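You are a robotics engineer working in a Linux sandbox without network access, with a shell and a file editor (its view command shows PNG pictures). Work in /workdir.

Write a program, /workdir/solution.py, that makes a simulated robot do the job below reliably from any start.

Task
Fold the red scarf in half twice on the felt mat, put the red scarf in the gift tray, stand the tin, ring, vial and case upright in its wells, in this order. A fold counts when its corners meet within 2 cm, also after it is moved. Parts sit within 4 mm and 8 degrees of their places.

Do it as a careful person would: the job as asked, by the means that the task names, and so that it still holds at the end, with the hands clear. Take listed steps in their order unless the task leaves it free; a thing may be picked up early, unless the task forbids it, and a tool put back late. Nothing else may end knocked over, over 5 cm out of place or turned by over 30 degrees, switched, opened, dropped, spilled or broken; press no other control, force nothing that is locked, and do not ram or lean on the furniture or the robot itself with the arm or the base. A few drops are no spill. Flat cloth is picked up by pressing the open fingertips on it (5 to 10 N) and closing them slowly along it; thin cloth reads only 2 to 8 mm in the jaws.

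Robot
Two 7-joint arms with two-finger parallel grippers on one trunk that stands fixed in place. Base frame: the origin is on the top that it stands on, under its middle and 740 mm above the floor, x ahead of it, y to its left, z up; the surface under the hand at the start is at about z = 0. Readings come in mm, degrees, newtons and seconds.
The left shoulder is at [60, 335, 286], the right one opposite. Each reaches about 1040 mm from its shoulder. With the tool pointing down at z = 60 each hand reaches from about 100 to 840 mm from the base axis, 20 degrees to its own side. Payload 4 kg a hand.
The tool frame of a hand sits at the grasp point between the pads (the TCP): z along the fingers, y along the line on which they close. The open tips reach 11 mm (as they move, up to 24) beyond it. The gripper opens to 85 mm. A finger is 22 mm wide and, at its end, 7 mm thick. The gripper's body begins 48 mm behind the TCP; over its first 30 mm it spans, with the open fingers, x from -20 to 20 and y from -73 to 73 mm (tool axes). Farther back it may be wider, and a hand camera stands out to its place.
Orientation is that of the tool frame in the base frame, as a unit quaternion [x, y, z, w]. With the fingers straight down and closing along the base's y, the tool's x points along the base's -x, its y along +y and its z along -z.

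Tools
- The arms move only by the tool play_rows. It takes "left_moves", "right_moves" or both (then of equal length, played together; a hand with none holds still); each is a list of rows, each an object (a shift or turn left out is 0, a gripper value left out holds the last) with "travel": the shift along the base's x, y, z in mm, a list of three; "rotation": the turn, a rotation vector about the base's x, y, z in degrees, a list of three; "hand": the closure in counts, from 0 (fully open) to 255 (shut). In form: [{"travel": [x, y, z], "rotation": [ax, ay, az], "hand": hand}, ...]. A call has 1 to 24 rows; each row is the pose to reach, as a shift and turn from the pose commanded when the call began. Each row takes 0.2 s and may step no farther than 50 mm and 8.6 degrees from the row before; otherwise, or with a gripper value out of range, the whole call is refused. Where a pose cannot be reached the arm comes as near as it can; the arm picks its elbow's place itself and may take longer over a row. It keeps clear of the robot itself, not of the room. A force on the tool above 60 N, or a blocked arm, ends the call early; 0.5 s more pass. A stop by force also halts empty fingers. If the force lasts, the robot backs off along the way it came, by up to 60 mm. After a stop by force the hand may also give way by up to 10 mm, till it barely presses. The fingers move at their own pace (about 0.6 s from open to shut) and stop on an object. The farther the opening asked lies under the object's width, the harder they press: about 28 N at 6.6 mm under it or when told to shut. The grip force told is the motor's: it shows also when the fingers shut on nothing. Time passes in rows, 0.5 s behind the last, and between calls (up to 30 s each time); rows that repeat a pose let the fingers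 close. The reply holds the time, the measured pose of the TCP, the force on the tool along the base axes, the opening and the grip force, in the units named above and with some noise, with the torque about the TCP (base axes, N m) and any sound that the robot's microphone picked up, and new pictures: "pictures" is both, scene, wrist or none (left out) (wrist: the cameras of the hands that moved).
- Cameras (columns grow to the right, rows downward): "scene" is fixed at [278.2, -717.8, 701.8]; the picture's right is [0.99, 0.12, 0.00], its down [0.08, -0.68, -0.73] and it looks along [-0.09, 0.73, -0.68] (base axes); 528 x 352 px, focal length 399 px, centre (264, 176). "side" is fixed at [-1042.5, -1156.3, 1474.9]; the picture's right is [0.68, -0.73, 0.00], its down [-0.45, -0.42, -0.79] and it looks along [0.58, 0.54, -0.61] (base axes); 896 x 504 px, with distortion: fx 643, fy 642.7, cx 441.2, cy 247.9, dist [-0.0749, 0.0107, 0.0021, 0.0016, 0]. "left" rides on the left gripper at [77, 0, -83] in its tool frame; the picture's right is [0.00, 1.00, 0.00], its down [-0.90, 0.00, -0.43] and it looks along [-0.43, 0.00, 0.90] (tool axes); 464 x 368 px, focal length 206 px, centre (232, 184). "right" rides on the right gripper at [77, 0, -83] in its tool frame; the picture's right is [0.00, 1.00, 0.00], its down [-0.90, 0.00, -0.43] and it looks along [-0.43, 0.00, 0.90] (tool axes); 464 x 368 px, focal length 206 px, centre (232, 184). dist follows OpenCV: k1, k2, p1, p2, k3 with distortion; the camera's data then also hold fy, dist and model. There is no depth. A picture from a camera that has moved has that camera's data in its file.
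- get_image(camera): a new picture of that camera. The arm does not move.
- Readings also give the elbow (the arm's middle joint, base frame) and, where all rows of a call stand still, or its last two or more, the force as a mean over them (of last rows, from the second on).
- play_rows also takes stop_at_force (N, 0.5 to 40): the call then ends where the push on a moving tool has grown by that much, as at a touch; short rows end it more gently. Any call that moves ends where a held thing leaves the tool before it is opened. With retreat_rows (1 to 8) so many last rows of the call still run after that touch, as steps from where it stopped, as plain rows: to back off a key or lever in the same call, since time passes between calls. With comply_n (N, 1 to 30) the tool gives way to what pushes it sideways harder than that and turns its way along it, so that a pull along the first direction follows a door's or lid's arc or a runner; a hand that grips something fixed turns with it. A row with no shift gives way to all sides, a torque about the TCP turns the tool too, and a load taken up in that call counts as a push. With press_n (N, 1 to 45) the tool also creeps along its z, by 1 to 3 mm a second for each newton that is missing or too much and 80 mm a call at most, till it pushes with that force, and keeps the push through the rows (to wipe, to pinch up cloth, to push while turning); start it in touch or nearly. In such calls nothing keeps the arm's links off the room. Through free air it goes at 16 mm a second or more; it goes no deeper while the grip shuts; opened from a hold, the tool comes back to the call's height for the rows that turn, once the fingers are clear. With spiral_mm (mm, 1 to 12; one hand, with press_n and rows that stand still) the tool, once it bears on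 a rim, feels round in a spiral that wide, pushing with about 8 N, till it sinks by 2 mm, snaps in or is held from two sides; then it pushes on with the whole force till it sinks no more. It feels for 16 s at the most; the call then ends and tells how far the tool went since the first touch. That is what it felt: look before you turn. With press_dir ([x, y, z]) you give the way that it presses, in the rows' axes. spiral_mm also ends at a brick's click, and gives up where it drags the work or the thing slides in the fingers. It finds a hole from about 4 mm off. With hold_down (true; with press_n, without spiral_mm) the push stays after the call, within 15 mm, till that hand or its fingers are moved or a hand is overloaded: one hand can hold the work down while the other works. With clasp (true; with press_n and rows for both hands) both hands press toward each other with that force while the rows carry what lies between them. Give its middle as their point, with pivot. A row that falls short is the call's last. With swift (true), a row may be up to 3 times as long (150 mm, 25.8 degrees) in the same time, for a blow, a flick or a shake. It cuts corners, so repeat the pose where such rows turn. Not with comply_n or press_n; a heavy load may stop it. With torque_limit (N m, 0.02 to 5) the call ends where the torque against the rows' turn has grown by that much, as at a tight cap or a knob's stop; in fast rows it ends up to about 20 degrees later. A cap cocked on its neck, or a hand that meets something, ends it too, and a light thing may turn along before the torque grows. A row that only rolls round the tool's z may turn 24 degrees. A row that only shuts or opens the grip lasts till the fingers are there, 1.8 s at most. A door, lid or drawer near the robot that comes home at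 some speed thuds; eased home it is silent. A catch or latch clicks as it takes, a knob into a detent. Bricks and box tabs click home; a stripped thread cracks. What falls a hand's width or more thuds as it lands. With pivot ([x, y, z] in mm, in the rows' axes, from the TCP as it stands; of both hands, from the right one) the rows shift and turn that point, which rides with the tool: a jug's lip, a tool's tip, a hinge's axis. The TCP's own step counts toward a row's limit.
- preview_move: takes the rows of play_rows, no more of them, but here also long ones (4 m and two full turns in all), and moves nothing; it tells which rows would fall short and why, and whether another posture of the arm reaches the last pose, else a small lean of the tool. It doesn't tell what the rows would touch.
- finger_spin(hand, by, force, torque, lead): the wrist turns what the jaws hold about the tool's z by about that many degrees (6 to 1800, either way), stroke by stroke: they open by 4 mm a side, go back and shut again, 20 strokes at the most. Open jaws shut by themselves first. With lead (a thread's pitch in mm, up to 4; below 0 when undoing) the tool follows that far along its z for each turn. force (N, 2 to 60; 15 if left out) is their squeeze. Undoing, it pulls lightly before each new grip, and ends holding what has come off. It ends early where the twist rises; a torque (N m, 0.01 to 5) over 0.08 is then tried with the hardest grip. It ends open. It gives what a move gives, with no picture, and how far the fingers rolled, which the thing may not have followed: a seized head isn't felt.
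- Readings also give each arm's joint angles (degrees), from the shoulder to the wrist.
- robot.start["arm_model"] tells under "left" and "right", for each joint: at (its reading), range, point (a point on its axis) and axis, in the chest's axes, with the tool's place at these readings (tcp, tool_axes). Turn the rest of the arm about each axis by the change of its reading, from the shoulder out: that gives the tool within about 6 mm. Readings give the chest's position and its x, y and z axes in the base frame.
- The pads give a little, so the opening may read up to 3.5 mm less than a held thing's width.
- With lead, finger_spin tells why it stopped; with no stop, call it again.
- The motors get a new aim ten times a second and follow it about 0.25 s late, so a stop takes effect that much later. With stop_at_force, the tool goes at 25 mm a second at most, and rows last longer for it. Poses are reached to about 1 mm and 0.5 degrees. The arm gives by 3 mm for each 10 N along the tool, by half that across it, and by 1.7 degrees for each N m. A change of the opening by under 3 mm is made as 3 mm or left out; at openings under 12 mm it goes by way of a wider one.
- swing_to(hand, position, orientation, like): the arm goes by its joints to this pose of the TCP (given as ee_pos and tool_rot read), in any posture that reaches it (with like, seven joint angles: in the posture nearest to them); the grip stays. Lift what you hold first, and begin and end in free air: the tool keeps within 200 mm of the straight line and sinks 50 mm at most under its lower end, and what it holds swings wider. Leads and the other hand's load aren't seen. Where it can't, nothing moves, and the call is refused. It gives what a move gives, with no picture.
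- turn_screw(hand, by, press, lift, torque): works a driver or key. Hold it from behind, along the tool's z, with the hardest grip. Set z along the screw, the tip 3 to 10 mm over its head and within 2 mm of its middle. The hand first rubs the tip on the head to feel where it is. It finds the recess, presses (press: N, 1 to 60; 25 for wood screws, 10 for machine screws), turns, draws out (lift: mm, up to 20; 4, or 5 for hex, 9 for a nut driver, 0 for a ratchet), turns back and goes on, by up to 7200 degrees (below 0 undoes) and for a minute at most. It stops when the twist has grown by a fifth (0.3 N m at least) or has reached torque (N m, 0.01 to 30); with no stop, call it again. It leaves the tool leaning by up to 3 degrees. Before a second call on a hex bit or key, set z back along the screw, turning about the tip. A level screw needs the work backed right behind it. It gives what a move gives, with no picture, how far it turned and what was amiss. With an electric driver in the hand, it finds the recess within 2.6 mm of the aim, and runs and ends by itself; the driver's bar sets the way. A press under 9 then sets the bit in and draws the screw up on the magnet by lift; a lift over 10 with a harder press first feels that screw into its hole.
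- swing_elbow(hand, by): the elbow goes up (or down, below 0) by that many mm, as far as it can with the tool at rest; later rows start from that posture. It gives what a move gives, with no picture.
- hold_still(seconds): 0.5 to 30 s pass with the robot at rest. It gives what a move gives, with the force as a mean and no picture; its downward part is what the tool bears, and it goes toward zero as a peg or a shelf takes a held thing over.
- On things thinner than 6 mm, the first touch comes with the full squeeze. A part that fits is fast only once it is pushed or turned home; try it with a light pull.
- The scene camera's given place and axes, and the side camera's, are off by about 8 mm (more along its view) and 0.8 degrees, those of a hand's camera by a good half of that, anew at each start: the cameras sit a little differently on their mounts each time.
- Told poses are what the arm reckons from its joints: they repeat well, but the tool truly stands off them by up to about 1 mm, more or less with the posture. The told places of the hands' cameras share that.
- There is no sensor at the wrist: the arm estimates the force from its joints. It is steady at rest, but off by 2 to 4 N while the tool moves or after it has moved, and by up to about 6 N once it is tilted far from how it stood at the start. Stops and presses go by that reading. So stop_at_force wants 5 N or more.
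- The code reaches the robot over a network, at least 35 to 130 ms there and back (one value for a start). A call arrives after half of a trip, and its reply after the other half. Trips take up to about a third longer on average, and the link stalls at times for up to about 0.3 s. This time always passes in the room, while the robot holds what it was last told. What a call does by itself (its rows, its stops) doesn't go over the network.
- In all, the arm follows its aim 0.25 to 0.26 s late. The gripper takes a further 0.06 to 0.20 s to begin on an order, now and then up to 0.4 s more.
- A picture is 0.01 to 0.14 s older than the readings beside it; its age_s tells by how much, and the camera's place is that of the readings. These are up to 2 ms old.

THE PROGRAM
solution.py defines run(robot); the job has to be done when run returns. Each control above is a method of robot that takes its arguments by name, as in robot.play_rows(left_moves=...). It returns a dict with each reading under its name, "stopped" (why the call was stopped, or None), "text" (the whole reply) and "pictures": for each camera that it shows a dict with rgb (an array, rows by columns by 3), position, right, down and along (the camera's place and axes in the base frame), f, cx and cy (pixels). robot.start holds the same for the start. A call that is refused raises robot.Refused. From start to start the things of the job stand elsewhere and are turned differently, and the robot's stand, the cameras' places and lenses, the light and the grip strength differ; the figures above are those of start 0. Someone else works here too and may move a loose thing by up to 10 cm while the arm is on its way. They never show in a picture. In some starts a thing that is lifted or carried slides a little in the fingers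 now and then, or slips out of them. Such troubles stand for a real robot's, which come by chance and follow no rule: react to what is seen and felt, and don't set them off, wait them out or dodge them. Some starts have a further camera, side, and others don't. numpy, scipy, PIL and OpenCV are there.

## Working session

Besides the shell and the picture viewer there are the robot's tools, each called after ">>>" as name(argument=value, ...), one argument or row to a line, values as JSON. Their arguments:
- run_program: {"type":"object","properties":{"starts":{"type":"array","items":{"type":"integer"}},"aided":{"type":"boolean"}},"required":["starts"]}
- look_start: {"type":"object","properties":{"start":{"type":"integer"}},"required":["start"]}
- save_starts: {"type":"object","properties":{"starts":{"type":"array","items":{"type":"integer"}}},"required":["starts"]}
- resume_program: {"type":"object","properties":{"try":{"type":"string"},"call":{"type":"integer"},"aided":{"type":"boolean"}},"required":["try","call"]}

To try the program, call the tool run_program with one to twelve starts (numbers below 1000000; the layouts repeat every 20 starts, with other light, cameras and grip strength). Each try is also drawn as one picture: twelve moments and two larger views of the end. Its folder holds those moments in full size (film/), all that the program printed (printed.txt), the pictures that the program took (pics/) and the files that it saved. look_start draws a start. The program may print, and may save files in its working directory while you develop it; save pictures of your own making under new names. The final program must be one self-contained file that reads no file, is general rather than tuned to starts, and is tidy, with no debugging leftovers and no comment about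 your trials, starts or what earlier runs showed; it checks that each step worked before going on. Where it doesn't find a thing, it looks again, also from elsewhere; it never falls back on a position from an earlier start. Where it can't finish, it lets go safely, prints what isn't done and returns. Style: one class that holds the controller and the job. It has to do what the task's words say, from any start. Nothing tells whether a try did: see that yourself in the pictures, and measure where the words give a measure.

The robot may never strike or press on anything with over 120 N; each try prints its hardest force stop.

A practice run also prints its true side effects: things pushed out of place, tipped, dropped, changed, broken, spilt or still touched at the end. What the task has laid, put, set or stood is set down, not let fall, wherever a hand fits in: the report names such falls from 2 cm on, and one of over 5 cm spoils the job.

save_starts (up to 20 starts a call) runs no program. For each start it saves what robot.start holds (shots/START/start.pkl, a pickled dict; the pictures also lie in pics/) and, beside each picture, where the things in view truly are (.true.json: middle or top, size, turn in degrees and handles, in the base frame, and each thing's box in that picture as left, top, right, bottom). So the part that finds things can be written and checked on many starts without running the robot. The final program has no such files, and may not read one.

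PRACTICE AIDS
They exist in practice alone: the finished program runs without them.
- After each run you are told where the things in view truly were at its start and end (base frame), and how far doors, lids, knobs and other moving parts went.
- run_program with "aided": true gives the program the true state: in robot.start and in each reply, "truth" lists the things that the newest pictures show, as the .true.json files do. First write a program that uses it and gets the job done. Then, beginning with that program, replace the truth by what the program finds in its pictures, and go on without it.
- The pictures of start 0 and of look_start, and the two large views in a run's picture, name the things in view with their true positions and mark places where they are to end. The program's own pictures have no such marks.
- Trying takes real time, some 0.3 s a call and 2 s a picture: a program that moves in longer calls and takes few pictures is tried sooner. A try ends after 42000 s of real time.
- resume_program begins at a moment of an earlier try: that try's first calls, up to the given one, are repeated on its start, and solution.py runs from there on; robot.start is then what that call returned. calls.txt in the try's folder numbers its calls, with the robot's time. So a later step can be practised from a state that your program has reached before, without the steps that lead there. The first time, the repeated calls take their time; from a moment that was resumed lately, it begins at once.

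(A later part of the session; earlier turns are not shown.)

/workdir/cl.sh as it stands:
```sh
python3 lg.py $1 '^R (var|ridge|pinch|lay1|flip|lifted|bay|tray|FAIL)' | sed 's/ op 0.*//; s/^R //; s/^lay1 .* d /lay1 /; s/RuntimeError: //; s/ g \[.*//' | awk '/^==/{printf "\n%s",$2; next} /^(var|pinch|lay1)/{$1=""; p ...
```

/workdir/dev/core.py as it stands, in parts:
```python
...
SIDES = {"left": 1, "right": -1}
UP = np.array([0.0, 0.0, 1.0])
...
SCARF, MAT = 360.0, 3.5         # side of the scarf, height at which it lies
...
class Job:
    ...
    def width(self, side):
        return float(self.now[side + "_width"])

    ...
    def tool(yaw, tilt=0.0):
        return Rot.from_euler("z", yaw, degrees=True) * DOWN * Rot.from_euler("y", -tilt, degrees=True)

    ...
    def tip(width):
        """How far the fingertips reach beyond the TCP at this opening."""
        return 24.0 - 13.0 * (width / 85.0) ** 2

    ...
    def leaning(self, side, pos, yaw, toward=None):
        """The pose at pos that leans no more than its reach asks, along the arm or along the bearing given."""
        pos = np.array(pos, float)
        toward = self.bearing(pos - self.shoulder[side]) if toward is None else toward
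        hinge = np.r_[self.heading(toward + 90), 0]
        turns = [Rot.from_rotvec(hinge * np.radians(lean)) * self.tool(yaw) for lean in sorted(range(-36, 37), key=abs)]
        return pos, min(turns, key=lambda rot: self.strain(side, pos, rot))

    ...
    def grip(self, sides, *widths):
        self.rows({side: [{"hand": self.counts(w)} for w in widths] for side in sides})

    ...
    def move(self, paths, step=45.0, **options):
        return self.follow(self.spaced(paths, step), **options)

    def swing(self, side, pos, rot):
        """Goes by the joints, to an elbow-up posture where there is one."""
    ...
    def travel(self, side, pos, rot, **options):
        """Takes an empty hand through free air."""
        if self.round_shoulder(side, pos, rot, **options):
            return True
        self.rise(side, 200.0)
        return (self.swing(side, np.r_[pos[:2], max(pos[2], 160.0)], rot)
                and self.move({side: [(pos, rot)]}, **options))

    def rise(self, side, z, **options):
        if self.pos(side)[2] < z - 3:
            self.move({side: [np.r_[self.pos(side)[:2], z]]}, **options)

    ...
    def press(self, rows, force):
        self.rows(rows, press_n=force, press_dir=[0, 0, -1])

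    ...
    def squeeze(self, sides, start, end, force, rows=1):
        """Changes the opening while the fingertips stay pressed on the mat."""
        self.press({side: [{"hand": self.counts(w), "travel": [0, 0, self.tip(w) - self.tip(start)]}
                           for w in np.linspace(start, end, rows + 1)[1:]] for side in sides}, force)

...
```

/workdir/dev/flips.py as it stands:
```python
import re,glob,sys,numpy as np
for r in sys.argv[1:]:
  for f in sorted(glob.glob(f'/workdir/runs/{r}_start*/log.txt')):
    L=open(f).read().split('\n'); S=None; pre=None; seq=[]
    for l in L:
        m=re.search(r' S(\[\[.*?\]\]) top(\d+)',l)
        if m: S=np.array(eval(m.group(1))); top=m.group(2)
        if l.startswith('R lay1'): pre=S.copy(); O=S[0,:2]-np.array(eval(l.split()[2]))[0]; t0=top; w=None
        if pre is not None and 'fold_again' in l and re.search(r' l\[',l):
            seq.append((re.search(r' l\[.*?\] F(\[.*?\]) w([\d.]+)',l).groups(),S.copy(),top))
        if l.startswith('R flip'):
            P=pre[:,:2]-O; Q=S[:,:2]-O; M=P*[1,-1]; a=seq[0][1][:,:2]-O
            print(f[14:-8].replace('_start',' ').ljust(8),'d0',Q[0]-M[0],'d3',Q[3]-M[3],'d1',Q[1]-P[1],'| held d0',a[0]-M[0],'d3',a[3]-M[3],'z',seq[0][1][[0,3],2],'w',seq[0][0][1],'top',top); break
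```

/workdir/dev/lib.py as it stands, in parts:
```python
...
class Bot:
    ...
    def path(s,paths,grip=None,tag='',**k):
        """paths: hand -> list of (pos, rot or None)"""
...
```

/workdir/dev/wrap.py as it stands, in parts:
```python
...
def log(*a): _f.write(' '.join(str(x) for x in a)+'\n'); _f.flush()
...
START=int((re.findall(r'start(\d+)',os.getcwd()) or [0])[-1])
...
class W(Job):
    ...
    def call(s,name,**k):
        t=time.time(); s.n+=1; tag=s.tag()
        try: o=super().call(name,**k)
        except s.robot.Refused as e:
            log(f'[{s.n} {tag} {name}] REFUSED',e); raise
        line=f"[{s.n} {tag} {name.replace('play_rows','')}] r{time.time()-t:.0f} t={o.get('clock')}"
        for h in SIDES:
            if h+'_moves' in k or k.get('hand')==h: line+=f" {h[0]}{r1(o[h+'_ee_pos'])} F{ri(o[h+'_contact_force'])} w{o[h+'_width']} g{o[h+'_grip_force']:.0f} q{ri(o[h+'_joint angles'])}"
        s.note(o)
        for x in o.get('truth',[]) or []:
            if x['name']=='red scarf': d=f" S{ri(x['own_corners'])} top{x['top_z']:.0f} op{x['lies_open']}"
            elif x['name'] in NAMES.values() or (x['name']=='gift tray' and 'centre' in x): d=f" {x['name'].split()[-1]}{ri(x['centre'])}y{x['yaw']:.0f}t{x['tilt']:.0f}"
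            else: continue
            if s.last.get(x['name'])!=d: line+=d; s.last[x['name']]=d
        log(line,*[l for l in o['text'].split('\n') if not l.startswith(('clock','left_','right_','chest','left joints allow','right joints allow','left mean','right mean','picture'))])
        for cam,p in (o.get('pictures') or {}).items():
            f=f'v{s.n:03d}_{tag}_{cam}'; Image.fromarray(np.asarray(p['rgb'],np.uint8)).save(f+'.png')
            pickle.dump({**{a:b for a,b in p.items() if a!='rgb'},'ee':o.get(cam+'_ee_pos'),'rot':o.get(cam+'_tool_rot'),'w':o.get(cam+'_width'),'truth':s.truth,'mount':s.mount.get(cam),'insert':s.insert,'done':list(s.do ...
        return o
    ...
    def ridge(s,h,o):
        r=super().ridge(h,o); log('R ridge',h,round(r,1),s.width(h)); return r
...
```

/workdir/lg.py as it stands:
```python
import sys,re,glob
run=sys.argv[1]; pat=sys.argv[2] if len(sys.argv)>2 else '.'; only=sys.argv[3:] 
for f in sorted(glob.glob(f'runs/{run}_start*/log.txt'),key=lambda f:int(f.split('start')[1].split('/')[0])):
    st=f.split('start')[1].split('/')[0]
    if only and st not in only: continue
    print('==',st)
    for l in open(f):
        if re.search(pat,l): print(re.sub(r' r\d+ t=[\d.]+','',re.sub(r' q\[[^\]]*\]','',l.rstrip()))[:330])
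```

>>> run_program(
  starts=[1,3,180,260,300,100,460,480,500,520,540,560],
  aided=true,
)

```text
start 1: the program ran to its end; ended at 125 s after 62 calls; force stops 0; side effects: none; picture: runs/052_start1/film.png
truly, at the start (base frame, mm): red scarf middle [400.0, 353.0, 3.0], its own corners [[220.0, 533.0, 3.0], [220.0, 173.0, 3.0], [580.0, 173.0, 3.0], [580.0, 533.0, 3.0]], 100% lying open; felt mat top [460.0, 373.0, 3.0], turned 90.0 degrees; gift tray top [292.0, -37.0, 4.0], turned 90.0 degrees; hair pin tin middle [217.0, -318.0, 13.0], turned 50.0 degrees; wooden scarf ring middle [302.0, -301.0, 13.0], turned -33.0 degrees; glitter vial middle [503.0, -315.0, 21.0], turned 85.0 degrees; brooch case middle [396.0, -309.0, 15.0], turned -169.0 degrees; small wicker basket middle [566.0, -109.0, 20.0], turned -74.0 degrees; hair stick pattern card middle [619.0, -645.0, 133.0], turned -90.0 degrees; gift tray middle [292.0, -77.0, 15.0], turned -90.0 degrees; bare hair stick middle [232.0, -446.0, 22.0], turned -90.0 degrees; bare hair stick middle [232.0, -484.0, 22.0], turned -90.0 degrees; bare hair stick middle [232.0, -522.0, 22.0], turned -90.0 degrees; stick rest middle [210.0, -485.0, 11.0], turned -90.0 degrees
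truly, at the end (base frame, mm): red scarf middle [398.0, 282.0, 8.0], its own corners [[536.0, 355.0, 3.0], [447.0, 146.0, 3.0], [458.0, 140.0, 4.0], [529.0, 348.0, 3.0]], 34% lying open; gift tray top [292.0, -37.0, 4.0], turned 90.0 degrees; hair pin tin middle [217.0, -318.0, 13.0], turned 50.0 degrees; wooden scarf ring middle [302.0, -301.0, 13.0], turned -33.0 degrees; glitter vial middle [503.0, -315.0, 21.0], turned 85.0 degrees; brooch case middle [396.0, -309.0, 15.0], turned -169.0 degrees; gift tray middle [292.0, -77.0, 15.0], turned -90.0 degrees; small wicker basket middle [566.0, -109.0, 20.0], turned -74.0 degrees; bare hair stick middle [232.0, -446.0, 22.0], turned -90.0 degrees
the scarf slipped out of the fingers

start 3: the program ran to its end; ended at 165 s after 82 calls; force stops 0; side effects: none; picture: runs/052_start3/film.png
truly, at the start (base frame, mm): red scarf middle [400.0, 353.0, 3.0], its own corners [[220.0, 533.0, 3.0], [220.0, 173.0, 3.0], [580.0, 173.0, 3.0], [580.0, 533.0, 3.0]], 100% lying open; felt mat top [460.0, 373.0, 3.0], turned 90.0 degrees; gift tray top [292.0, -37.0, 4.0], turned 90.0 degrees; hair pin tin middle [21.0, -241.0, 13.0], turned 1.0 degrees; wooden scarf ring middle [322.0, -288.0, 13.0], turned 91.0 degrees; glitter vial middle [374.0, -270.0, 21.0], turned -58.0 degrees; brooch case middle [108.0, -138.0, 15.0], turned 102.0 degrees; small wicker basket middle [523.0, -125.0, 20.0], turned -90.0 degrees; gift tray middle [292.0, -77.0, 15.0], turned -90.0 degrees; bare hair stick middle [232.0, -446.0, 22.0], turned -90.0 degrees
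truly, at the end (base frame, mm): red scarf middle [292.0, -40.0, 11.0], its own corners [[336.0, -74.0, 4.0], [324.0, -96.0, 4.0], [328.0, -87.0, 4.0], [329.0, -86.0, 4.0]], 21% lying open; felt mat top [460.0, 373.0, 3.0], turned 90.0 degrees; gift tray top [292.0, -37.0, 4.0], turned 90.0 degrees; hair pin tin middle [21.0, -241.0, 13.0], turned 1.0 degrees; wooden scarf ring middle [322.0, -288.0, 13.0], turned 91.0 degrees; glitter vial middle [374.0, -270.0, 21.0], turned -58.0 degrees; brooch case middle [108.0, -138.0, 15.0], turned 102.0 degrees; gift tray middle [292.0, -77.0, 15.0], turned -90.0 degrees; small wicker basket middle [523.0, -125.0, 20.0], turned -90.0 degrees; folded teal t-shirt middle [345.0, 768.0, 31.0], turned -89.0 degrees; folded teal t-shirt middle [355.0, 772.0, 10.0], turned -91.0 degrees

start 180: the program ran to its end; ended at 190 s after 95 calls; force stops 0; side effects: none; picture: runs/052_start180/film.png
truly, at the start (base frame, mm): red scarf middle [400.0, 353.0, 3.0], its own corners [[220.0, 533.0, 3.0], [220.0, 173.0, 3.0], [580.0, 173.0, 3.0], [580.0, 533.0, 3.0]], 100% lying open; felt mat top [460.0, 373.0, 3.0], turned 90.0 degrees; gift tray top [292.0, -38.0, 4.0], turned 90.0 degrees; hair pin tin middle [81.0, -224.0, 13.0], turned -163.0 degrees; wooden scarf ring middle [187.0, -309.0, 13.0], turned 4.0 degrees; glitter vial middle [101.0, -143.0, 21.0], turned -26.0 degrees; brooch case middle [392.0, -306.0, 15.0], turned -133.0 degrees; small wicker basket middle [504.0, -79.0, 20.0], turned -91.0 degrees; gift tray middle [292.0, -78.0, 15.0], turned -90.0 degrees
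truly, at the end (base frame, mm): red scarf middle [304.0, -50.0, 11.0], its own corners [[323.0, -87.0, 7.0], [338.0, -75.0, 11.0], [326.0, -78.0, 9.0], [314.0, -100.0, 13.0]], 18% lying open; felt mat top [460.0, 373.0, 3.0], turned 90.0 degrees; gift tray top [292.0, -38.0, 4.0], turned 90.0 degrees; hair pin tin middle [81.0, -224.0, 13.0], turned -163.0 degrees; wooden scarf ring middle [187.0, -309.0, 13.0], turned 4.0 degrees; glitter vial middle [101.0, -143.0, 21.0], turned -26.0 degrees; brooch case middle [392.0, -306.0, 15.0], turned -133.0 degrees; gift tray middle [292.0, -78.0, 15.0], turned -90.0 degrees; small wicker basket middle [504.0, -79.0, 20.0], turned -91.0 degrees; folded teal t-shirt middle [345.0, 768.0, 31.0], turned -89.0 degrees; folded teal t-shirt middle [355.0, 772.0, 10.0], turned -91.0 degrees

start 260: the program ran to its end; ended at 116 s after 52 calls; force stops 0; side effects: none; picture: runs/052_start260/film.png
truly, at the start (base frame, mm): red scarf middle [400.0, 353.0, 3.0], its own corners [[220.0, 533.0, 3.0], [220.0, 173.0, 3.0], [580.0, 173.0, 3.0], [580.0, 533.0, 3.0]], 100% lying open; felt mat top [460.0, 373.0, 3.0], turned 90.0 degrees; gift tray top [292.0, -37.0, 4.0], turned 90.0 degrees; hair pin tin middle [81.0, -224.0, 13.0], turned -163.0 degrees; wooden scarf ring middle [187.0, -309.0, 13.0], turned 4.0 degrees; glitter vial middle [101.0, -143.0, 21.0], turned -26.0 degrees; brooch case middle [392.0, -306.0, 15.0], turned -133.0 degrees; small wicker basket middle [504.0, -78.0, 20.0], turned -91.0 degrees; gift tray middle [292.0, -77.0, 15.0], turned -90.0 degrees; bare hair stick middle [232.0, -446.0, 22.0], turned -90.0 degrees
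truly, at the end (base frame, mm): red scarf middle [396.0, 367.0, 7.0], its own corners [[269.0, 558.0, 3.0], [236.0, 200.0, 3.0], [557.0, 191.0, 3.0], [515.0, 547.0, 3.0]], 82% lying open; felt mat top [460.0, 373.0, 3.0], turned 90.0 degrees; gift tray top [292.0, -37.0, 4.0], turned 90.0 degrees; hair pin tin middle [81.0, -224.0, 13.0], turned -163.0 degrees; wooden scarf ring middle [187.0, -309.0, 13.0], turned 4.0 degrees; glitter vial middle [101.0, -143.0, 21.0], turned -26.0 degrees; brooch case middle [392.0, -306.0, 15.0], turned -133.0 degrees; folded teal t-shirt middle [345.0, 768.0, 31.0], turned -89.0 degrees; folded teal t-shirt middle [355.0, 772.0, 10.0], turned -91.0 degrees; small wicker basket middle [504.0, -78.0, 20.0], turned -91.0 degrees; gift tray middle [292.0, -77.0, 15.0], turned -90.0 degrees; wicker basket middle [645.0, 843.0, 45.0], turned -90.0 degrees; teal t-shirt middle [648.0, 852.0, 40.0], its own corners (two of the hem, then the upper outer ends) [[569.0, 847.0, 9.0], [641.0, 856.0, 9.0], [697.0, 754.0, 9.0], [593.0, 929.0, 9.0]], the middle of its top edge [732.0, 830.0, 13.0], 20% lying open
the scarf slipped out of the fingers

start 300: the program ran to its end; ended at 126 s after 62 calls; force stops 0; side effects: none; picture: runs/052_start300/film.png
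truly, at the start (base frame, mm): red scarf middle [400.0, 353.0, 3.0], its own corners [[220.0, 533.0, 3.0], [220.0, 173.0, 3.0], [580.0, 173.0, 3.0], [580.0, 533.0, 3.0]], 100% lying open; felt mat top [460.0, 373.0, 3.0], turned 90.0 degrees; gift tray top [292.0, -38.0, 4.0], turned 90.0 degrees; hair pin tin middle [81.0, -224.0, 13.0], turned -163.0 degrees; wooden scarf ring middle [187.0, -309.0, 13.0], turned 4.0 degrees; glitter vial middle [101.0, -143.0, 21.0], turned -26.0 degrees; brooch case middle [392.0, -306.0, 15.0], turned -133.0 degrees; small wicker basket middle [504.0, -79.0, 20.0], turned -91.0 degrees; gift tray middle [292.0, -78.0, 15.0], turned -90.0 degrees; bare hair stick middle [232.0, -447.0, 22.0], turned -90.0 degrees
truly, at the end (base frame, mm): red scarf middle [398.0, 363.0, 5.0], its own corners [[259.0, 549.0, 3.0], [246.0, 189.0, 3.0], [562.0, 188.0, 3.0], [531.0, 547.0, 3.0]], 85% lying open; felt mat top [460.0, 373.0, 3.0], turned 90.0 degrees; gift tray top [292.0, -38.0, 4.0], turned 90.0 degrees; hair pin tin middle [81.0, -224.0, 13.0], turned -163.0 degrees; wooden scarf ring middle [187.0, -309.0, 13.0], turned 4.0 degrees; glitter vial middle [101.0, -143.0, 21.0], turned -26.0 degrees; brooch case middle [392.0, -306.0, 15.0], turned -133.0 degrees; folded teal t-shirt middle [345.0, 768.0, 31.0], turned -89.0 degrees; folded teal t-shirt middle [355.0, 772.0, 10.0], turned -91.0 degrees; small wicker basket middle [504.0, -79.0, 20.0], turned -91.0 degrees; gift tray middle [292.0, -78.0, 15.0], turned -90.0 degrees; wicker basket middle [645.0, 842.0, 45.0], turned -90.0 degrees; teal t-shirt middle [648.0, 852.0, 40.0], its own corners (two of the hem, then the upper outer ends) [[569.0, 847.0, 9.0], [641.0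, 856.0, 9.0], [697.0, 753.0, 9.0], [593.0, 929.0, 9.0]], the middle of its top edge [732.0, 829.0, 13.0], 20% lying open
the scarf slipped out of the fingers

start 100: the program ran to its end; ended at 154 s after 69 calls; force stops 0; side effects: none; picture: runs/052_start100/film.png
truly, at the start (base frame, mm): red scarf middle [400.0, 353.0, 3.0], its own corners [[220.0, 533.0, 3.0], [220.0, 173.0, 3.0], [580.0, 173.0, 3.0], [580.0, 533.0, 3.0]], 100% lying open; felt mat top [460.0, 373.0, 3.0], turned 90.0 degrees; gift tray top [292.0, -37.0, 4.0], turned 90.0 degrees; hair pin tin middle [81.0, -224.0, 13.0], turned -163.0 degrees; wooden scarf ring middle [187.0, -309.0, 13.0], turned 4.0 degrees; glitter vial middle [101.0, -143.0, 21.0], turned -26.0 degrees; brooch case middle [392.0, -306.0, 15.0], turned -133.0 degrees; small wicker basket middle [504.0, -78.0, 20.0], turned -91.0 degrees; gift tray middle [292.0, -77.0, 15.0], turned -90.0 degrees
truly, at the end (base frame, mm): red scarf middle [290.0, -35.0, 12.0], its own corners [[341.0, -66.0, 5.0], [333.0, -73.0, 8.0], [325.0, -86.0, 9.0], [353.0, -66.0, 13.0]], 21% lying open; felt mat top [460.0, 373.0, 3.0], turned 90.0 degrees; gift tray top [292.0, -37.0, 4.0], turned 90.0 degrees; hair pin tin middle [81.0, -224.0, 13.0], turned -163.0 degrees; wooden scarf ring middle [187.0, -309.0, 13.0], turned 4.0 degrees; glitter vial middle [101.0, -143.0, 21.0], turned -26.0 degrees; brooch case middle [392.0, -306.0, 15.0], turned -133.0 degrees; gift tray middle [292.0, -77.0, 15.0], turned -90.0 degrees; small wicker basket middle [504.0, -78.0, 20.0], turned -91.0 degrees; folded teal t-shirt middle [345.0, 768.0, 31.0], turned -89.0 degrees; folded teal t-shirt middle [355.0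, 772.0, 10.0], turned -91.0 degrees

start 460: the program ran to its end; ended at 180 s after 83 calls; force stops 0; side effects: none; picture: runs/052_start460/film.png
truly, at the start (base frame, mm): red scarf middle [400.0, 353.0, 3.0], its own corners [[220.0, 533.0, 3.0], [220.0, 173.0, 3.0], [580.0, 173.0, 3.0], [580.0, 533.0, 3.0]], 100% lying open; felt mat top [460.0, 373.0, 3.0], turned 90.0 degrees; gift tray top [292.0, -37.0, 4.0], turned 90.0 degrees; hair pin tin middle [81.0, -224.0, 13.0], turned -163.0 degrees; wooden scarf ring middle [187.0, -309.0, 13.0], turned 4.0 degrees; glitter vial middle [101.0, -143.0, 21.0], turned -26.0 degrees; brooch case middle [392.0, -306.0, 15.0], turned -133.0 degrees; small wicker basket middle [504.0, -78.0, 20.0], turned -91.0 degrees; gift tray middle [292.0, -77.0, 15.0], turned -90.0 degrees; bare hair stick middle [232.0, -446.0, 22.0], turned -90.0 degrees
truly, at the end (base frame, mm): red scarf middle [315.0, -39.0, 11.0], its own corners [[352.0, -64.0, 4.0], [346.0, -61.0, 5.0], [339.0, -71.0, 7.0], [343.0, -66.0, 8.0]], 20% lying open; felt mat top [460.0, 373.0, 3.0], turned 90.0 degrees; gift tray top [292.0, -37.0, 4.0], turned 90.0 degrees; hair pin tin middle [81.0, -224.0, 13.0], turned -163.0 degrees; wooden scarf ring middle [187.0, -309.0, 13.0], turned 4.0 degrees; glitter vial middle [101.0, -143.0, 21.0], turned -26.0 degrees; brooch case middle [392.0, -306.0, 15.0], turned -133.0 degrees; gift tray middle [292.0, -77.0, 15.0], turned -90.0 degrees; small wicker basket middle [504.0, -78.0, 20.0], turned -91.0 degrees; folded teal t-shirt middle [345.0, 768.0, 31.0], turned -89.0 degrees; folded teal t-shirt middle [355.0, 772.0, 10.0], turned -91.0 degrees

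start 480: the program ran to its end; ended at 153 s after 69 calls; force stops 0; side effects: none; picture: runs/052_start480/film.png
truly, at the start (base frame, mm): red scarf middle [400.0, 353.0, 3.0], its own corners [[220.0, 533.0, 3.0], [220.0, 173.0, 3.0], [580.0, 173.0, 3.0], [580.0, 533.0, 3.0]], 100% lying open; felt mat top [460.0, 373.0, 3.0], turned 90.0 degrees; gift tray top [292.0, -37.0, 4.0], turned 90.0 degrees; hair pin tin middle [81.0, -224.0, 13.0], turned -163.0 degrees; wooden scarf ring middle [187.0, -309.0, 13.0], turned 4.0 degrees; glitter vial middle [101.0, -143.0, 21.0], turned -26.0 degrees; brooch case middle [392.0, -306.0, 15.0], turned -133.0 degrees; small wicker basket middle [504.0, -78.0, 20.0], turned -91.0 degrees; gift tray middle [292.0, -77.0, 15.0], turned -90.0 degrees; bare hair stick middle [232.0, -446.0, 22.0], turned -90.0 degrees
truly, at the end (base frame, mm): red scarf middle [297.0, -31.0, 11.0], its own corners [[349.0, -72.0, 9.0], [343.0, -74.0, 4.0], [328.0, -83.0, 6.0], [346.0, -71.0, 11.0]], 21% lying open; felt mat top [460.0, 373.0, 3.0], turned 90.0 degrees; gift tray top [292.0, -37.0, 4.0], turned 90.0 degrees; hair pin tin middle [81.0, -224.0, 13.0], turned -163.0 degrees; wooden scarf ring middle [187.0, -309.0, 13.0], turned 4.0 degrees; glitter vial middle [101.0, -143.0, 21.0], turned -26.0 degrees; brooch case middle [392.0, -306.0, 15.0], turned -133.0 degrees; gift tray middle [292.0, -77.0, 15.0], turned -90.0 degrees; small wicker basket middle [504.0, -78.0, 20.0], turned -91.0 degrees; folded teal t-shirt middle [345.0, 768.0, 31.0], turned -89.0 degrees; folded teal t-shirt middle [355.0, 772.0, 10.0], turned -91.0 degrees

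start 500: the program ran to its end; ended at 200 s after 96 calls; force stops 0; side effects: none; picture: runs/052_start500/film.png
truly, at the start (base frame, mm): red scarf middle [400.0, 353.0, 3.0], its own corners [[220.0, 533.0, 3.0], [220.0, 173.0, 3.0], [580.0, 173.0, 3.0], [580.0, 533.0, 3.0]], 100% lying open; felt mat top [460.0, 373.0, 3.0], turned 90.0 degrees; gift tray top [292.0, -37.0, 4.0], turned 90.0 degrees; hair pin tin middle [81.0, -224.0, 13.0], turned -163.0 degrees; wooden scarf ring middle [187.0, -309.0, 13.0], turned 4.0 degrees; glitter vial middle [101.0, -143.0, 21.0], turned -26.0 degrees; brooch case middle [392.0, -306.0, 15.0], turned -133.0 degrees; small wicker basket middle [504.0, -78.0, 20.0], turned -91.0 degrees; gift tray middle [292.0, -77.0, 15.0], turned -90.0 degrees
truly, at the end (base frame, mm): red scarf middle [380.0, 221.0, 11.0], its own corners [[420.0, 201.0, 13.0], [403.0, 201.0, 5.0], [390.0, 200.0, 6.0], [413.0, 197.0, 7.0]], 19% lying open; felt mat top [460.0, 373.0, 3.0], turned 90.0 degrees; gift tray top [292.0, -37.0, 4.0], turned 90.0 degrees; hair pin tin middle [81.0, -224.0, 13.0], turned -163.0 degrees; wooden scarf ring middle [187.0, -309.0, 13.0], turned 4.0 degrees; glitter vial middle [101.0, -143.0, 21.0], turned -26.0 degrees; brooch case middle [392.0, -306.0, 15.0], turned -133.0 degrees; small wicker basket middle [504.0, -78.0, 20.0], turned -91.0 degrees; gift tray middle [292.0, -77.0, 15.0], turned -90.0 degrees; folded teal t-shirt middle [345.0, 768.0, 31.0], turned -89.0 degrees; folded teal t-shirt middle [355.0, 772.0, 10.0], turned -91.0 degrees
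the fingers do not get all layers of the scarf

start 520: the program ran to its end; ended at 155 s after 69 calls; force stops 0; side effects: none; picture: runs/052_start520/film.png
truly, at the start (base frame, mm): red scarf middle [400.0, 353.0, 3.0], its own corners [[220.0, 533.0, 3.0], [220.0, 173.0, 3.0], [580.0, 173.0, 3.0], [580.0, 533.0, 3.0]], 100% lying open; felt mat top [460.0, 373.0, 3.0], turned 90.0 degrees; gift tray top [292.0, -37.0, 4.0], turned 90.0 degrees; hair pin tin middle [81.0, -224.0, 13.0], turned -163.0 degrees; wooden scarf ring middle [187.0, -309.0, 13.0], turned 4.0 degrees; glitter vial middle [101.0, -143.0, 21.0], turned -26.0 degrees; brooch case middle [392.0, -306.0, 15.0], turned -133.0 degrees; small wicker basket middle [504.0, -78.0, 20.0], turned -91.0 degrees; gift tray middle [292.0, -77.0, 15.0], turned -90.0 degrees; bare hair stick middle [232.0, -446.0, 22.0], turned -90.0 degrees; bare hair stick middle [232.0, -484.0, 22.0], turned -90.0 degrees; stick rest middle [210.0, -485.0, 11.0], turned -90.0 degrees
truly, at the end (base frame, mm): red scarf middle [299.0, -40.0, 11.0], its own corners [[340.0, -79.0, 4.0], [334.0, -82.0, 5.0], [330.0, -86.0, 4.0], [333.0, -83.0, 4.0]], 21% lying open; felt mat top [460.0, 373.0, 3.0], turned 90.0 degrees; gift tray top [292.0, -37.0, 4.0], turned 90.0 degrees; hair pin tin middle [81.0, -224.0, 13.0], turned -163.0 degrees; wooden scarf ring middle [187.0, -309.0, 13.0], turned 4.0 degrees; glitter vial middle [101.0, -143.0, 21.0], turned -26.0 degrees; brooch case middle [392.0, -306.0, 15.0], turned -133.0 degrees; gift tray middle [292.0, -77.0, 15.0], turned -90.0 degrees; small wicker basket middle [504.0, -78.0, 20.0], turned -91.0 degrees; folded teal t-shirt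 middle [345.0, 768.0, 31.0], turned -89.0 degrees; folded teal t-shirt middle [355.0, 772.0, 10.0], turned -91.0 degrees

start 540: the program ran to its end; ended at 235 s after 117 calls; force stops 0; side effects: none; picture: runs/052_start540/film.png
truly, at the start (base frame, mm): red scarf middle [400.0, 353.0, 3.0], its own corners [[220.0, 533.0, 3.0], [220.0, 173.0, 3.0], [580.0, 173.0, 3.0], [580.0, 533.0, 3.0]], 100% lying open; felt mat top [460.0, 373.0, 3.0], turned 90.0 degrees; gift tray top [292.0, -37.0, 4.0], turned 90.0 degrees; hair pin tin middle [81.0, -224.0, 13.0], turned -163.0 degrees; wooden scarf ring middle [187.0, -309.0, 13.0], turned 4.0 degrees; glitter vial middle [101.0, -143.0, 21.0], turned -26.0 degrees; brooch case middle [392.0, -306.0, 15.0], turned -133.0 degrees; small wicker basket middle [504.0, -78.0, 20.0], turned -91.0 degrees; gift tray middle [292.0, -77.0, 15.0], turned -90.0 degrees; bare hair stick middle [232.0, -446.0, 22.0], turned -90.0 degrees; bare hair stick middle [232.0, -484.0, 22.0], turned -90.0 degrees
truly, at the end (base frame, mm): red scarf middle [387.0, 221.0, 12.0], its own corners [[410.0, 193.0, 61.0], [423.0, 211.0, 3.0], [412.0, 206.0, 9.0], [409.0, 211.0, 40.0]], 14% lying open; felt mat top [460.0, 373.0, 3.0], turned 90.0 degrees; gift tray top [292.0, -37.0, 4.0], turned 90.0 degrees; hair pin tin middle [81.0, -224.0, 13.0], turned -163.0 degrees; wooden scarf ring middle [187.0, -309.0, 13.0], turned 4.0 degrees; glitter vial middle [101.0, -143.0, 21.0], turned -26.0 degrees; brooch case middle [392.0, -306.0, 15.0], turned -133.0 degrees; small wicker basket middle [504.0, -78.0, 20.0], turned -91.0 degrees; gift tray middle [292.0, -77.0, 15.0], turned -90.0 degrees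; folded teal t-shirt middle [345.0, 768.0, 31.0], turned -89.0 degrees; folded teal t-shirt middle [355.0, 772.0, 10.0], turned -91.0 degrees
the fingers do not get all layers of the scarf

start 560: the program ran to its end; ended at 172 s after 78 calls; force stops 0; side effects: none; picture: runs/052_start560/film.png
truly, at the start (base frame, mm): red scarf middle [400.0, 353.0, 3.0], its own corners [[220.0, 533.0, 3.0], [220.0, 173.0, 3.0], [580.0, 173.0, 3.0], [580.0, 533.0, 3.0]], 100% lying open; felt mat top [460.0, 373.0, 3.0], turned 90.0 degrees; gift tray top [292.0, -38.0, 4.0], turned 90.0 degrees; hair pin tin middle [81.0, -224.0, 13.0], turned -163.0 degrees; wooden scarf ring middle [187.0, -309.0, 13.0], turned 4.0 degrees; glitter vial middle [101.0, -143.0, 21.0], turned -26.0 degrees; brooch case middle [392.0, -306.0, 15.0], turned -133.0 degrees; small wicker basket middle [504.0, -79.0, 20.0], turned -91.0 degrees; gift tray middle [292.0, -78.0, 15.0], turned -90.0 degrees; bare hair stick middle [232.0, -447.0, 22.0], turned -90.0 degrees
truly, at the end (base frame, mm): red scarf middle [296.0, -39.0, 10.0], its own corners [[340.0, -80.0, 4.0], [321.0, -89.0, 10.0], [328.0, -83.0, 4.0], [331.0, -86.0, 4.0]], 19% lying open; felt mat top [460.0, 373.0, 3.0], turned 90.0 degrees; gift tray top [292.0, -38.0, 4.0], turned 90.0 degrees; hair pin tin middle [81.0, -224.0, 13.0], turned -163.0 degrees; wooden scarf ring middle [187.0, -309.0, 13.0], turned 4.0 degrees; glitter vial middle [101.0, -143.0, 21.0], turned -26.0 degrees; brooch case middle [392.0, -306.0, 15.0], turned -133.0 degrees; gift tray middle [292.0, -78.0, 15.0], turned -90.0 degrees; small wicker basket middle [504.0, -79.0, 20.0], turned -91.0 degrees; folded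 teal t-shirt middle [345.0, 768.0, 31.0], turned -89.0 degrees; folded teal t-shirt middle [355.0, 772.0, 10.0], turned -91.0 degrees
```

```bash
cd /workdir && sh cl.sh 052
```

```text
1 18.4 15.9 7.4; l1.0 r1.2 l2.7 r2.9 [1.7, 1.7]; [-1,6] [-11,6];
   lifted deeper 1.7
   FAIL the scarf slipped out of the fingers
3 12.0 15.2 9.0; l1.6 r-0.1 l4.9 r2.2 r13.2 [1.5, 1.5]; [-5,5] [-13,6];
   flip [[2,6],[-17,6],[-7,-1],[-10,1]] z [3,3,3,4] max 19 top 25
   lifted 0 w2.8 [[9,10],[-8,-8],[-1,-2],[-1,0]] z [48,49,48,49] max 24 top 84 bay [-87,89,-93,85]
   tray [[7,12],[-5,-10],[-1,-1],[0,0]] z [4,4,4,4] max 25 top 37
100 19.3 20.6 6.8; l5.4 r4.5 [1.6, 4.8]; [-10,11] [4,11];
   flip [[2,20],[-5,13],[-12,-1],[-3,33]] z [3,3,4,4] max 35 top 29
   lifted 0 w1.9 [[4,4],[-3,-2],[-13,-13],[12,11]] z [50,50,51,60] max 36 top 76 bay [-105,82,-90,93]
   tray [[3,7],[-5,0],[-13,-13],[15,7]] z [5,8,9,13] max 35 top 42
180 15.8 17.3 9.0; l11.1 r1.6 r2.6 [2.9, 1.4]; [-12,12] [2,12];
   lifted deeper 2.2
   flip [[-6,2],[0,17],[-1,7],[-23,-2]] z [4,3,4,4] max 30 top 26
   lifted 1 w2.5 [[-14,11],[49,-26],[-9,16],[-26,-1]] z [51,3,50,55] max 95 top 81
   lifted 0 w2.9 [[-3,-1],[10,12],[2,4],[-9,-16]] z [51,51,51,59] max 35 top 80 bay [-63,106,-101,70]
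   tray [[-2,-2],[13,10],[1,7],[-11,-15]] z [7,11,9,13] max 35 top 45
260 16.0 16.2 9.0; l0.8 r0.8 l8.5 r5.5 [2.0, 4.0];
   FAIL the scarf slipped out of the fingers
300 14.1 14.7 9.0; l2.1 r-0.4 l6.1 r1.4 r4.3 [1.6, 6.5];
   FAIL the scarf slipped out of the fingers
460 28.6 31.4 5.0; l7.3 r5.9 [1.6, 1.6]; [-10,9] [1,9];
   flip [[1,9],[-4,10],[-7,0],[-4,9]] z [5,3,4,4] max 12 top 29
   lifted 1 w2.7 [[-10,15],[40,-34],[-18,7],[-12,13]] z [53,3,50,50] max 85 top 82
   lifted 0 w2.3 [[6,0],[2,4],[-6,-5],[-2,1]] z [58,51,53,55] max 14 top 85 bay [-70,107,-101,90]
   tray [[7,2],[1,4],[-6,-6],[-2,0]] z [4,5,7,8] max 15 top 41
480 17.0 16.5 8.3; l7.5 r2.3 [1.6, 2.0]; [-9,13] [7,13];
   flip [[2,20],[-1,14],[-8,-1],[-4,27]] z [5,3,3,4] max 28 top 32
   lifted 0 w2.4 [[5,8],[4,-2],[-12,-10],[3,4]] z [59,48,52,58] max 25 top 83 bay [-81,91,-86,93]
   tray [[8,3],[2,1],[-14,-8],[4,4]] z [9,4,6,11] max 24 top 37
500 21.0 22.5 5.7; l4.8 r2.8 [2.1, 1.8]; [-3,6] [-1,6];
   flip [[0,13],[-21,8],[-22,0],[-13,9]] z [4,3,4,4] max 26 top 30
   lifted 1 w2.4 [[-16,33],[24,-29],[16,-29],[-24,24]] z [51,3,11,50] max 88 top 74
   lifted 1 w2.1 [[-14,30],[22,-27],[8,-23],[-16,19]] z [63,9,6,50] max 86 top 82
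   lifted 1 w2.1 [[-6,20],[26,-29],[-12,-3],[-10,13]] z [65,10,46,52] max 80 top 90
   tray [[14,1],[-4,1],[-16,0],[6,-3]] z [13,5,6,7] max 31 top 37
   FAIL the fingers do not get all layers of the scarf
520 32.7 32.6 5.0; l5.8 r5.0 [1.6, 1.6]; [-12,8] [-2,7];
   flip [[1,5],[-4,9],[-5,0],[-6,6]] z [4,3,3,4] max 9 top 24
   lifted 0 w3.2 [[4,4],[0,0],[-4,-4],[0,0]] z [49,49,50,50] max 11 top 84 bay [-78,96,-90,84]
   tray [[6,4],[0,0],[-4,-4],[-1,0]] z [4,5,4,4] max 12 top 41
540 16.3 16.1 8.8; l2.4 r0.8 r3.1 l6.2 l11.7 l13.6 [2.0, 1.7]; [-25,24] [-27,30];
   flip [[-32,1],[-16,41],[-2,0],[-22,37]] z [4,3,3,5] max 43 top 46
   lifted 1 w2.0 [[-20,4],[48,-28],[-16,10],[-12,14]] z [94,3,51,77] max 118 top 94
   lifted 1 w2.3 [[-30,12],[40,-28],[8,4],[-18,12]] z [105,3,51,82] max 131 top 105
   lifted 1 w2.3 [[-18,3],[43,-32],[-13,13],[-11,15]] z [106,3,52,85] max 125 top 106
   tray [[-4,-12],[10,6],[-2,1],[-4,6]] z [61,3,9,40] max 62 top 61
   FAIL the fingers do not get all layers of the scarf
560 16.4 17.5 8.7; l3.1 r1.5 r12.9 [1.5, 3.3]; [-1,2] [-30,20];
   flip [[-1,4],[-38,22],[-9,0],[-7,0]] z [3,3,3,4] max 41 top 31
   lifted 0 w2.9 [[8,7],[-7,-7],[-1,-1],[1,0]] z [52,52,49,51] max 21 top 81 bay [-68,103,-85,85]
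   tray [[10,4],[-9,-4],[-2,2],[1,-2]] z [4,10,4,4] max 22 top 36
```

```bash
cd /workdir && for s in 260 300; do echo == $s; grep -B9 -m1 FAIL runs/052_start$s/log.txt | sed 's/ q\[[^]]*\]//g; s/ S\[\[.*\]\]//' | cut -c1-330; done; echo; grep -h ' shut ' runs/052_start{100,560,480,1,180}/log.txt | sed 's/ q\[[^]]*\]//g; s/ S\[\[.*\]\]//' | cut -c1-250
```

```text
== 260
[42 ridge ] r4 t=95.8 l[400.1,515.1,28.3] F[-2,3,9] w14.8 g2 top20 op0.94
R ridge left 8.5 14.8
[43 ridge ] r4 t=96.8 r[398.2,195.1,28.2] F[2,4,9] w15.2 g1
R ridge right 5.5 15.2
[44 shut ] r33 t=102.8 l[400.2,515.2,28.2] F[-2,2,8] w2.0 g6 r[397.2,194.2,27.9] F[0,1,10] w4.0 g2 top17 op0.89
[45 shut ] r9 t=103.8 l[400.2,515.2,28.2] F[-2,2,8] w2.0 g7 r[397.2,194.2,27.9] F[0,1,10] w4.0 g2
[46 shut ] r7 t=104.9 l[400.2,515.2,28.2] F[-2,2,8] w2.0 g7 r[397.2,194.2,27.9] F[0,1,10] w4.0 g2
R pinch [2.0, 4.0] g [6.6, 2.4]
[47 fold_once ] r8 t=106.2 l[398.9,512.2,98.9] F[0,2,-2] w2.0 g6 r[399.4,192.0,94.4] F[2,2,0] w0.0 g16 top86 op0.82 stopped in row 4 (right hand): the held thing left the tool; the commanded pose is now the measured one
R FAIL RuntimeError: the scarf slipped out of the fingers
== 300
[51 squeeze ] r7 t=106.5 r[402.6,196.1,28.3] F[-5,-9,34] w18.8 g9 top20 op0.89
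[52 pinch ] r5 t=107.7 r[400.6,195.8,28.4] F[0,1,9] w14.4 g1 top21 op0.88
[53 ridge ] r4 t=108.4 r[400.6,195.8,28.4] F[0,1,9] w14.4 g0
R ridge right 4.3 14.4
[54 shut ] r30 t=114.2 r[399.4,195.3,28.4] F[-1,-1,9] w6.5 g2 top22 op0.87
[55 shut ] r4 t=115.2 r[399.4,195.3,28.4] F[-1,-1,9] w6.5 g2
[56 shut ] r4 t=116.1 r[399.4,195.3,28.4] F[-1,-1,9] w6.5 g2
R pinch [1.6, 6.5] g [19.9, 2.4]
[57 fold_once ] r7 t=117.3 l[399.0,512.6,85.5] F[-2,-1,0] w1.6 g20 r[400.0,191.1,79.8] F[2,0,-1] w0.0 g15 top68 op0.84 stopped in row 3 (right hand): the held thing left the tool; the commanded pose is now the measured one
R FAIL RuntimeError: the scarf slipped out of the fingers

[1 shut ] r1 t=1.6 l[442.8,126.1,281.3] F[0,0,0] w0.0 g19 r[493.6,-228.8,317.7] F[0,0,0] w0.0 g21 top3 op1.0 tin[81,-224,13]y-163t0 ring[187,-309,13]y4t0 vial[101,-143,21]y-26t0 case[392,-306,15]y-133t0 tray[292,-77,15]y-90t0
[36 shut ] r32 t=86.7 l[400.9,515.7,28.4] F[-2,2,7] w1.6 g26 r[401.2,195.8,27.7] F[-1,3,10] w4.8 g2 top17 op0.92
[37 shut ] r6 t=87.6 l[400.9,515.7,28.4] F[-2,2,8] w1.6 g26 r[401.2,195.8,27.7] F[-1,3,10] w4.8 g2
[38 shut ] r6 t=88.5 l[400.9,515.7,28.4] F[-2,2,8] w1.6 g25 r[401.2,195.8,27.7] F[-1,3,10] w4.8 g2
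[59 shut ] r24 t=134.6 r[422.1,206.9,27.8] F[2,-2,11] w1.9 g26 top31 op0.22
[1 shut ] r2 t=1.6 l[436.2,145.8,300.4] F[0,0,0] w0.0 g16 r[433.8,-151.5,252.1] F[0,0,0] w0.0 g18 top3 op1.0 tin[81,-224,13]y-163t0 ring[187,-309,13]y4t0 vial[101,-143,21]y-26t0 case[392,-306,15]y-133t0 tray[292,-78,15]y-90t0
[36 shut ] r9 t=86.2 l[401.7,513.6,28.1] F[0,-2,7] w1.5 g21 top9 op0.94
[44 shut ] r35 t=100.6 r[398.9,194.7,28.3] F[-1,0,9] w2.9 g2 top15 op0.9
[45 shut ] r6 t=101.5 r[398.9,194.7,28.3] F[-1,0,9] w3.3 g2
[46 shut ] r6 t=102.5 r[398.9,194.7,28.3] F[-1,0,9] w3.3 g3
[66 shut ] r72 t=150.4 r[414.9,201.2,29.0] F[2,-4,14] w4.8 g1 top36 op0.19
[67 shut ] r12 t=151.3 r[414.9,201.2,29.0] F[2,-4,14] w4.8 g2
[68 shut ] r16 t=152.8 r[414.6,201.2,29.0] F[3,-3,14] w2.9 g22 top36 op0.19
[1 shut ] r2 t=1.6 l[496.5,219.0,253.5] F[0,0,0] w0.0 g17 r[423.0,-179.0,309.0] F[0,0,0] w0.0 g16 top3 op1.0 tin[81,-224,13]y-163t0 ring[187,-309,13]y4t0 vial[101,-143,21]y-26t0 case[392,-306,15]y-133t0 tray[292,-77,15]y-90t0
[36 shut ] r38 t=87.0 l[399.5,514.7,28.4] F[0,-1,9] w1.6 g22 r[401.9,194.5,28.2] F[-1,-2,11] w2.0 g6 top13 op0.93
[37 shut ] r7 t=88.0 l[399.5,514.7,28.4] F[0,-1,9] w1.6 g21 r[401.9,194.5,28.2] F[-1,-2,11] w2.0 g6 top12 op0.93
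[38 shut ] r6 t=88.9 l[399.5,514.7,28.4] F[0,-1,9] w1.6 g21 r[401.9,194.5,28.2] F[-1,-2,11] w2.0 g6
[59 shut ] r22 t=134.2 r[412.0,200.8,29.0] F[1,-4,13] w2.4 g20 top37 op0.2
[1 shut ] r1 t=1.6 l[450.3,92.8,244.3] F[0,0,0] w0.0 g18 r[544.9,-363.7,264.1] F[0,0,0] w0.0 g16 top3 op1.0 tin[217,-318,13]y50t0 ring[302,-301,13]y-33t0 vial[503,-315,21]y85t0 case[396,-309,15]y-169t0 tray[292,-77,15]y-90t0
[44 shut ] r9 t=92.1 l[400.5,514.7,28.2] F[-6,-1,8] w1.7 g21 r[398.4,193.7,27.3] F[-3,-2,10] w1.7 g22 top24 op0.86
[57 shut ] r7 t=117.1 l[310.2,487.8,30.6] F[-3,2,2] w1.7 g22 top13 op0.48
[1 shut ] r2 t=1.6 l[438.6,137.0,287.8] F[0,0,0] w0.0 g16 r[431.3,-158.7,326.0] F[0,0,0] w0.0 g17 top3 op1.0 tin[81,-224,13]y-163t0 ring[187,-309,13]y4t0 vial[101,-143,21]y-26t0 case[392,-306,15]y-133t0 tray[292,-78,15]y-90t0
[36 shut ] r33 t=85.6 l[400.8,514.4,28.2] F[-1,-2,6] w2.9 g3 top18 op0.96
[37 shut ] r5 t=86.6 l[400.8,514.4,28.2] F[-1,-2,6] w2.9 g3
[38 shut ] r7 t=87.5 l[400.8,514.4,28.2] F[-1,-2,6] w2.9 g2
[46 shut ] r12 t=97.2 r[401.6,195.5,27.7] F[0,1,10] w1.4 g22 top17 op0.91
[58 shut ] r10 t=119.9 l[310.0,487.6,30.0] F[0,0,-1] w2.2 g22 top21 op0.49
[71 shut ] r66 t=149.9 r[399.2,197.4,28.5] F[0,-1,12] w3.2 g9 top36 op0.2
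[83 shut ] r13 t=169.3 r[389.5,216.9,28.7] F[1,-2,13] w2.9 g4 top37 op0.17
[84 shut ] r9 t=170.3 r[389.5,216.9,28.7] F[1,-2,13] w2.9 g4
[85 shut ] r11 t=171.3 r[389.5,216.9,28.7] F[1,-2,13] w2.9 g4
```

```bash
cd /workdir
python3 dev/flips.py 052 | cut -c1-48; python3 lg.py 052 '^R (seen|lay1)' | tr '\n' ' ' | sed 's/== /\n/g; s/R //g'; echo
```

```text
052 100  d0 [21 29] d3 [ 6 31] d1 [ 0 -1] | held
052 180  d0 [-8 -8] d3 [-37 -24] d1 [-1  1] | he
052 3    d0 [9 3] d3 [-8 -7] d1 [-1 -1] | held d
052 460  d0 [12  7] d3 [-3 -2] d1 [0 0] | held d
052 480  d0 [11 19] d3 [-4 13] d1 [-1 -1] | held
052 500  d0 [15  4] d3 [-1 -6] d1 [-1  1] | held
052 520  d0 [4 1] d3 [-15  -6] d1 [0 0] | held d
052 540  d0 [21 20] d3 [ 6 32] d1 [-5 -1] | held
052 560  d0 [ 3 -5] d3 [ -4 -11] d1 [ 1 -1] | he

1 lay1 [[154,176],[138,-184],[149,-190],[155,170]] d [-1,6] [-11,6] seen [152.7,173.0] [147.9,-188.7] shift [-1.6,-9.7] 
3 lay1 [[147,182],[138,-178],[151,-184],[152,177]] d [-5,5] [-13,6] seen [150.5,179.5] [149.1,-183.6] shift [-0.4,1.9] 
100 lay1 [[148,191],[162,-168],[158,-179],[158,180]] d [-10,11] [4,11] seen [157.2,188.2] [161.7,-179.3] shift [12.2,15.0] 
180 lay1 [[147,183],[146,-177],[144,-189],[159,171]] d [-12,12] [2,12] seen [157.1,182.0] [145.2,-187.0] shift [-4.3,1.0] 
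260 
300 
460 lay1 [[149,184],[156,-176],[155,-185],[159,175]] d [-10,9] [1,9] seen [159.0,181.4] [154.4,-184.6] shift [4.9,2.8] 
480 lay1 [[149,187],[158,-173],[151,-186],[158,174]] d [-9,13] [7,13] seen [155.3,184.9] [154.8,-183.3] shift [5.3,7.6] 
500 lay1 [[157,179],[152,-181],[153,-187],[160,173]] d [-3,6] [-1,6] seen [161.4,177.8] [153.7,-185.1] shift [4.2,-1.3] 
520 lay1 [[147,183],[146,-178],[148,-185],[159,175]] d [-12,8] [-2,7] seen [157.1,181.2] [147.3,-185.1] shift [-2.2,2.1] 
540 lay1 [[86,205],[128,-144],[155,-174],[111,181]] d [-25,24] [-27,30] seen [117.1,188.4] [152.7,-174.7] shift [3.2,19.7] 
560 lay1 [[156,178],[121,-164],[151,-184],[157,176]] d [-1,2] [-30,20] seen [155.5,177.8] [150.5,-182.4] shift [1.0,1.5] 
```

```bash
cd /workdir
cat > dev/exp5.py <<'E'
from wrap import *
WEAK=[1,3,180,260,300,480,540,560,100,500]
def trial(z,side,spot,yaw,out,v):
    F=v.get('F',42.); span=v.get('span',32.); end=v.get('end',span-17); rot=z.tool(yaw,v.get('tilt',0.))
    land=np.r_[spot,MAT+1.3]-z.tip(span)*rot.apply(UP)+UP*11*abs(np.sin(np.radians(v.get('tilt',0.))))
    z.travel(side,land+60*UP,rot,grip=span); z.move({side:[land+20*UP,land]})
    if 'pre' in v: v['pre'](z,side,out,span)
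    z.press({side:[{}]*4},v.get('F0',F)); w0=z.width(side)
    if 'close' in v: v['close'](z,side,out,span,end,F)
    else: z.squeeze([side],span,end,F)
    w1=z.width(side); z.press({side:[{}]*3},8.); r=z.ridge(side,out)
    z.squeeze([side],end,4.5,8.); z.grip([side],0)
    log('R T',v['n'],side[0],out,'w',w0,w1,'ridge',round(r,1),'shut',z.width(side),round(z.now[side+'_grip_force']))
    z.grip([side],20.); z.rise(side,120.)
def trials(robot,V):
    z=W(robot); k=WEAK.index(START); c=np.array([400.,353.])
    for side,s in SIDES.items():
        z.rise(side,330.); z.swing(side,*z.leaning(side,[380.,353+s*(161 if s>0 else 400),250.],180.))
    for i,(side,off,yaw,sg,out) in enumerate([('right',(0,-161),90,1,-90),('left',(0,161),270,1,90),('left',(161,0),180,-1,0)]):
        v=V[(k+i)%len(V)]
        trial(z,side,c+off,yaw+sg*v.get('bias',5.),out,v)
        if side=='right': z.travel(side,*z.leaning(side,[380.,-100,250.],180.))
E
cat > solution.py <<'E'
import sys; sys.path.insert(0,'/workdir/dev')
from exp5 import *
def run(robot):
    trials(robot,[dict(n='F16',F=16.),dict(n='F24',F=24.),dict(n='F32',F=32.)])
E
cat > tr.sh <<'E'
for f in runs/$1_start*/log.txt; do s=${f#*start}; s=${s%/*}; grep '^R T' $f | sed "s/^R T //; s/\$/ s$s/"; done | sort
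E
```

```text
(no output)
```

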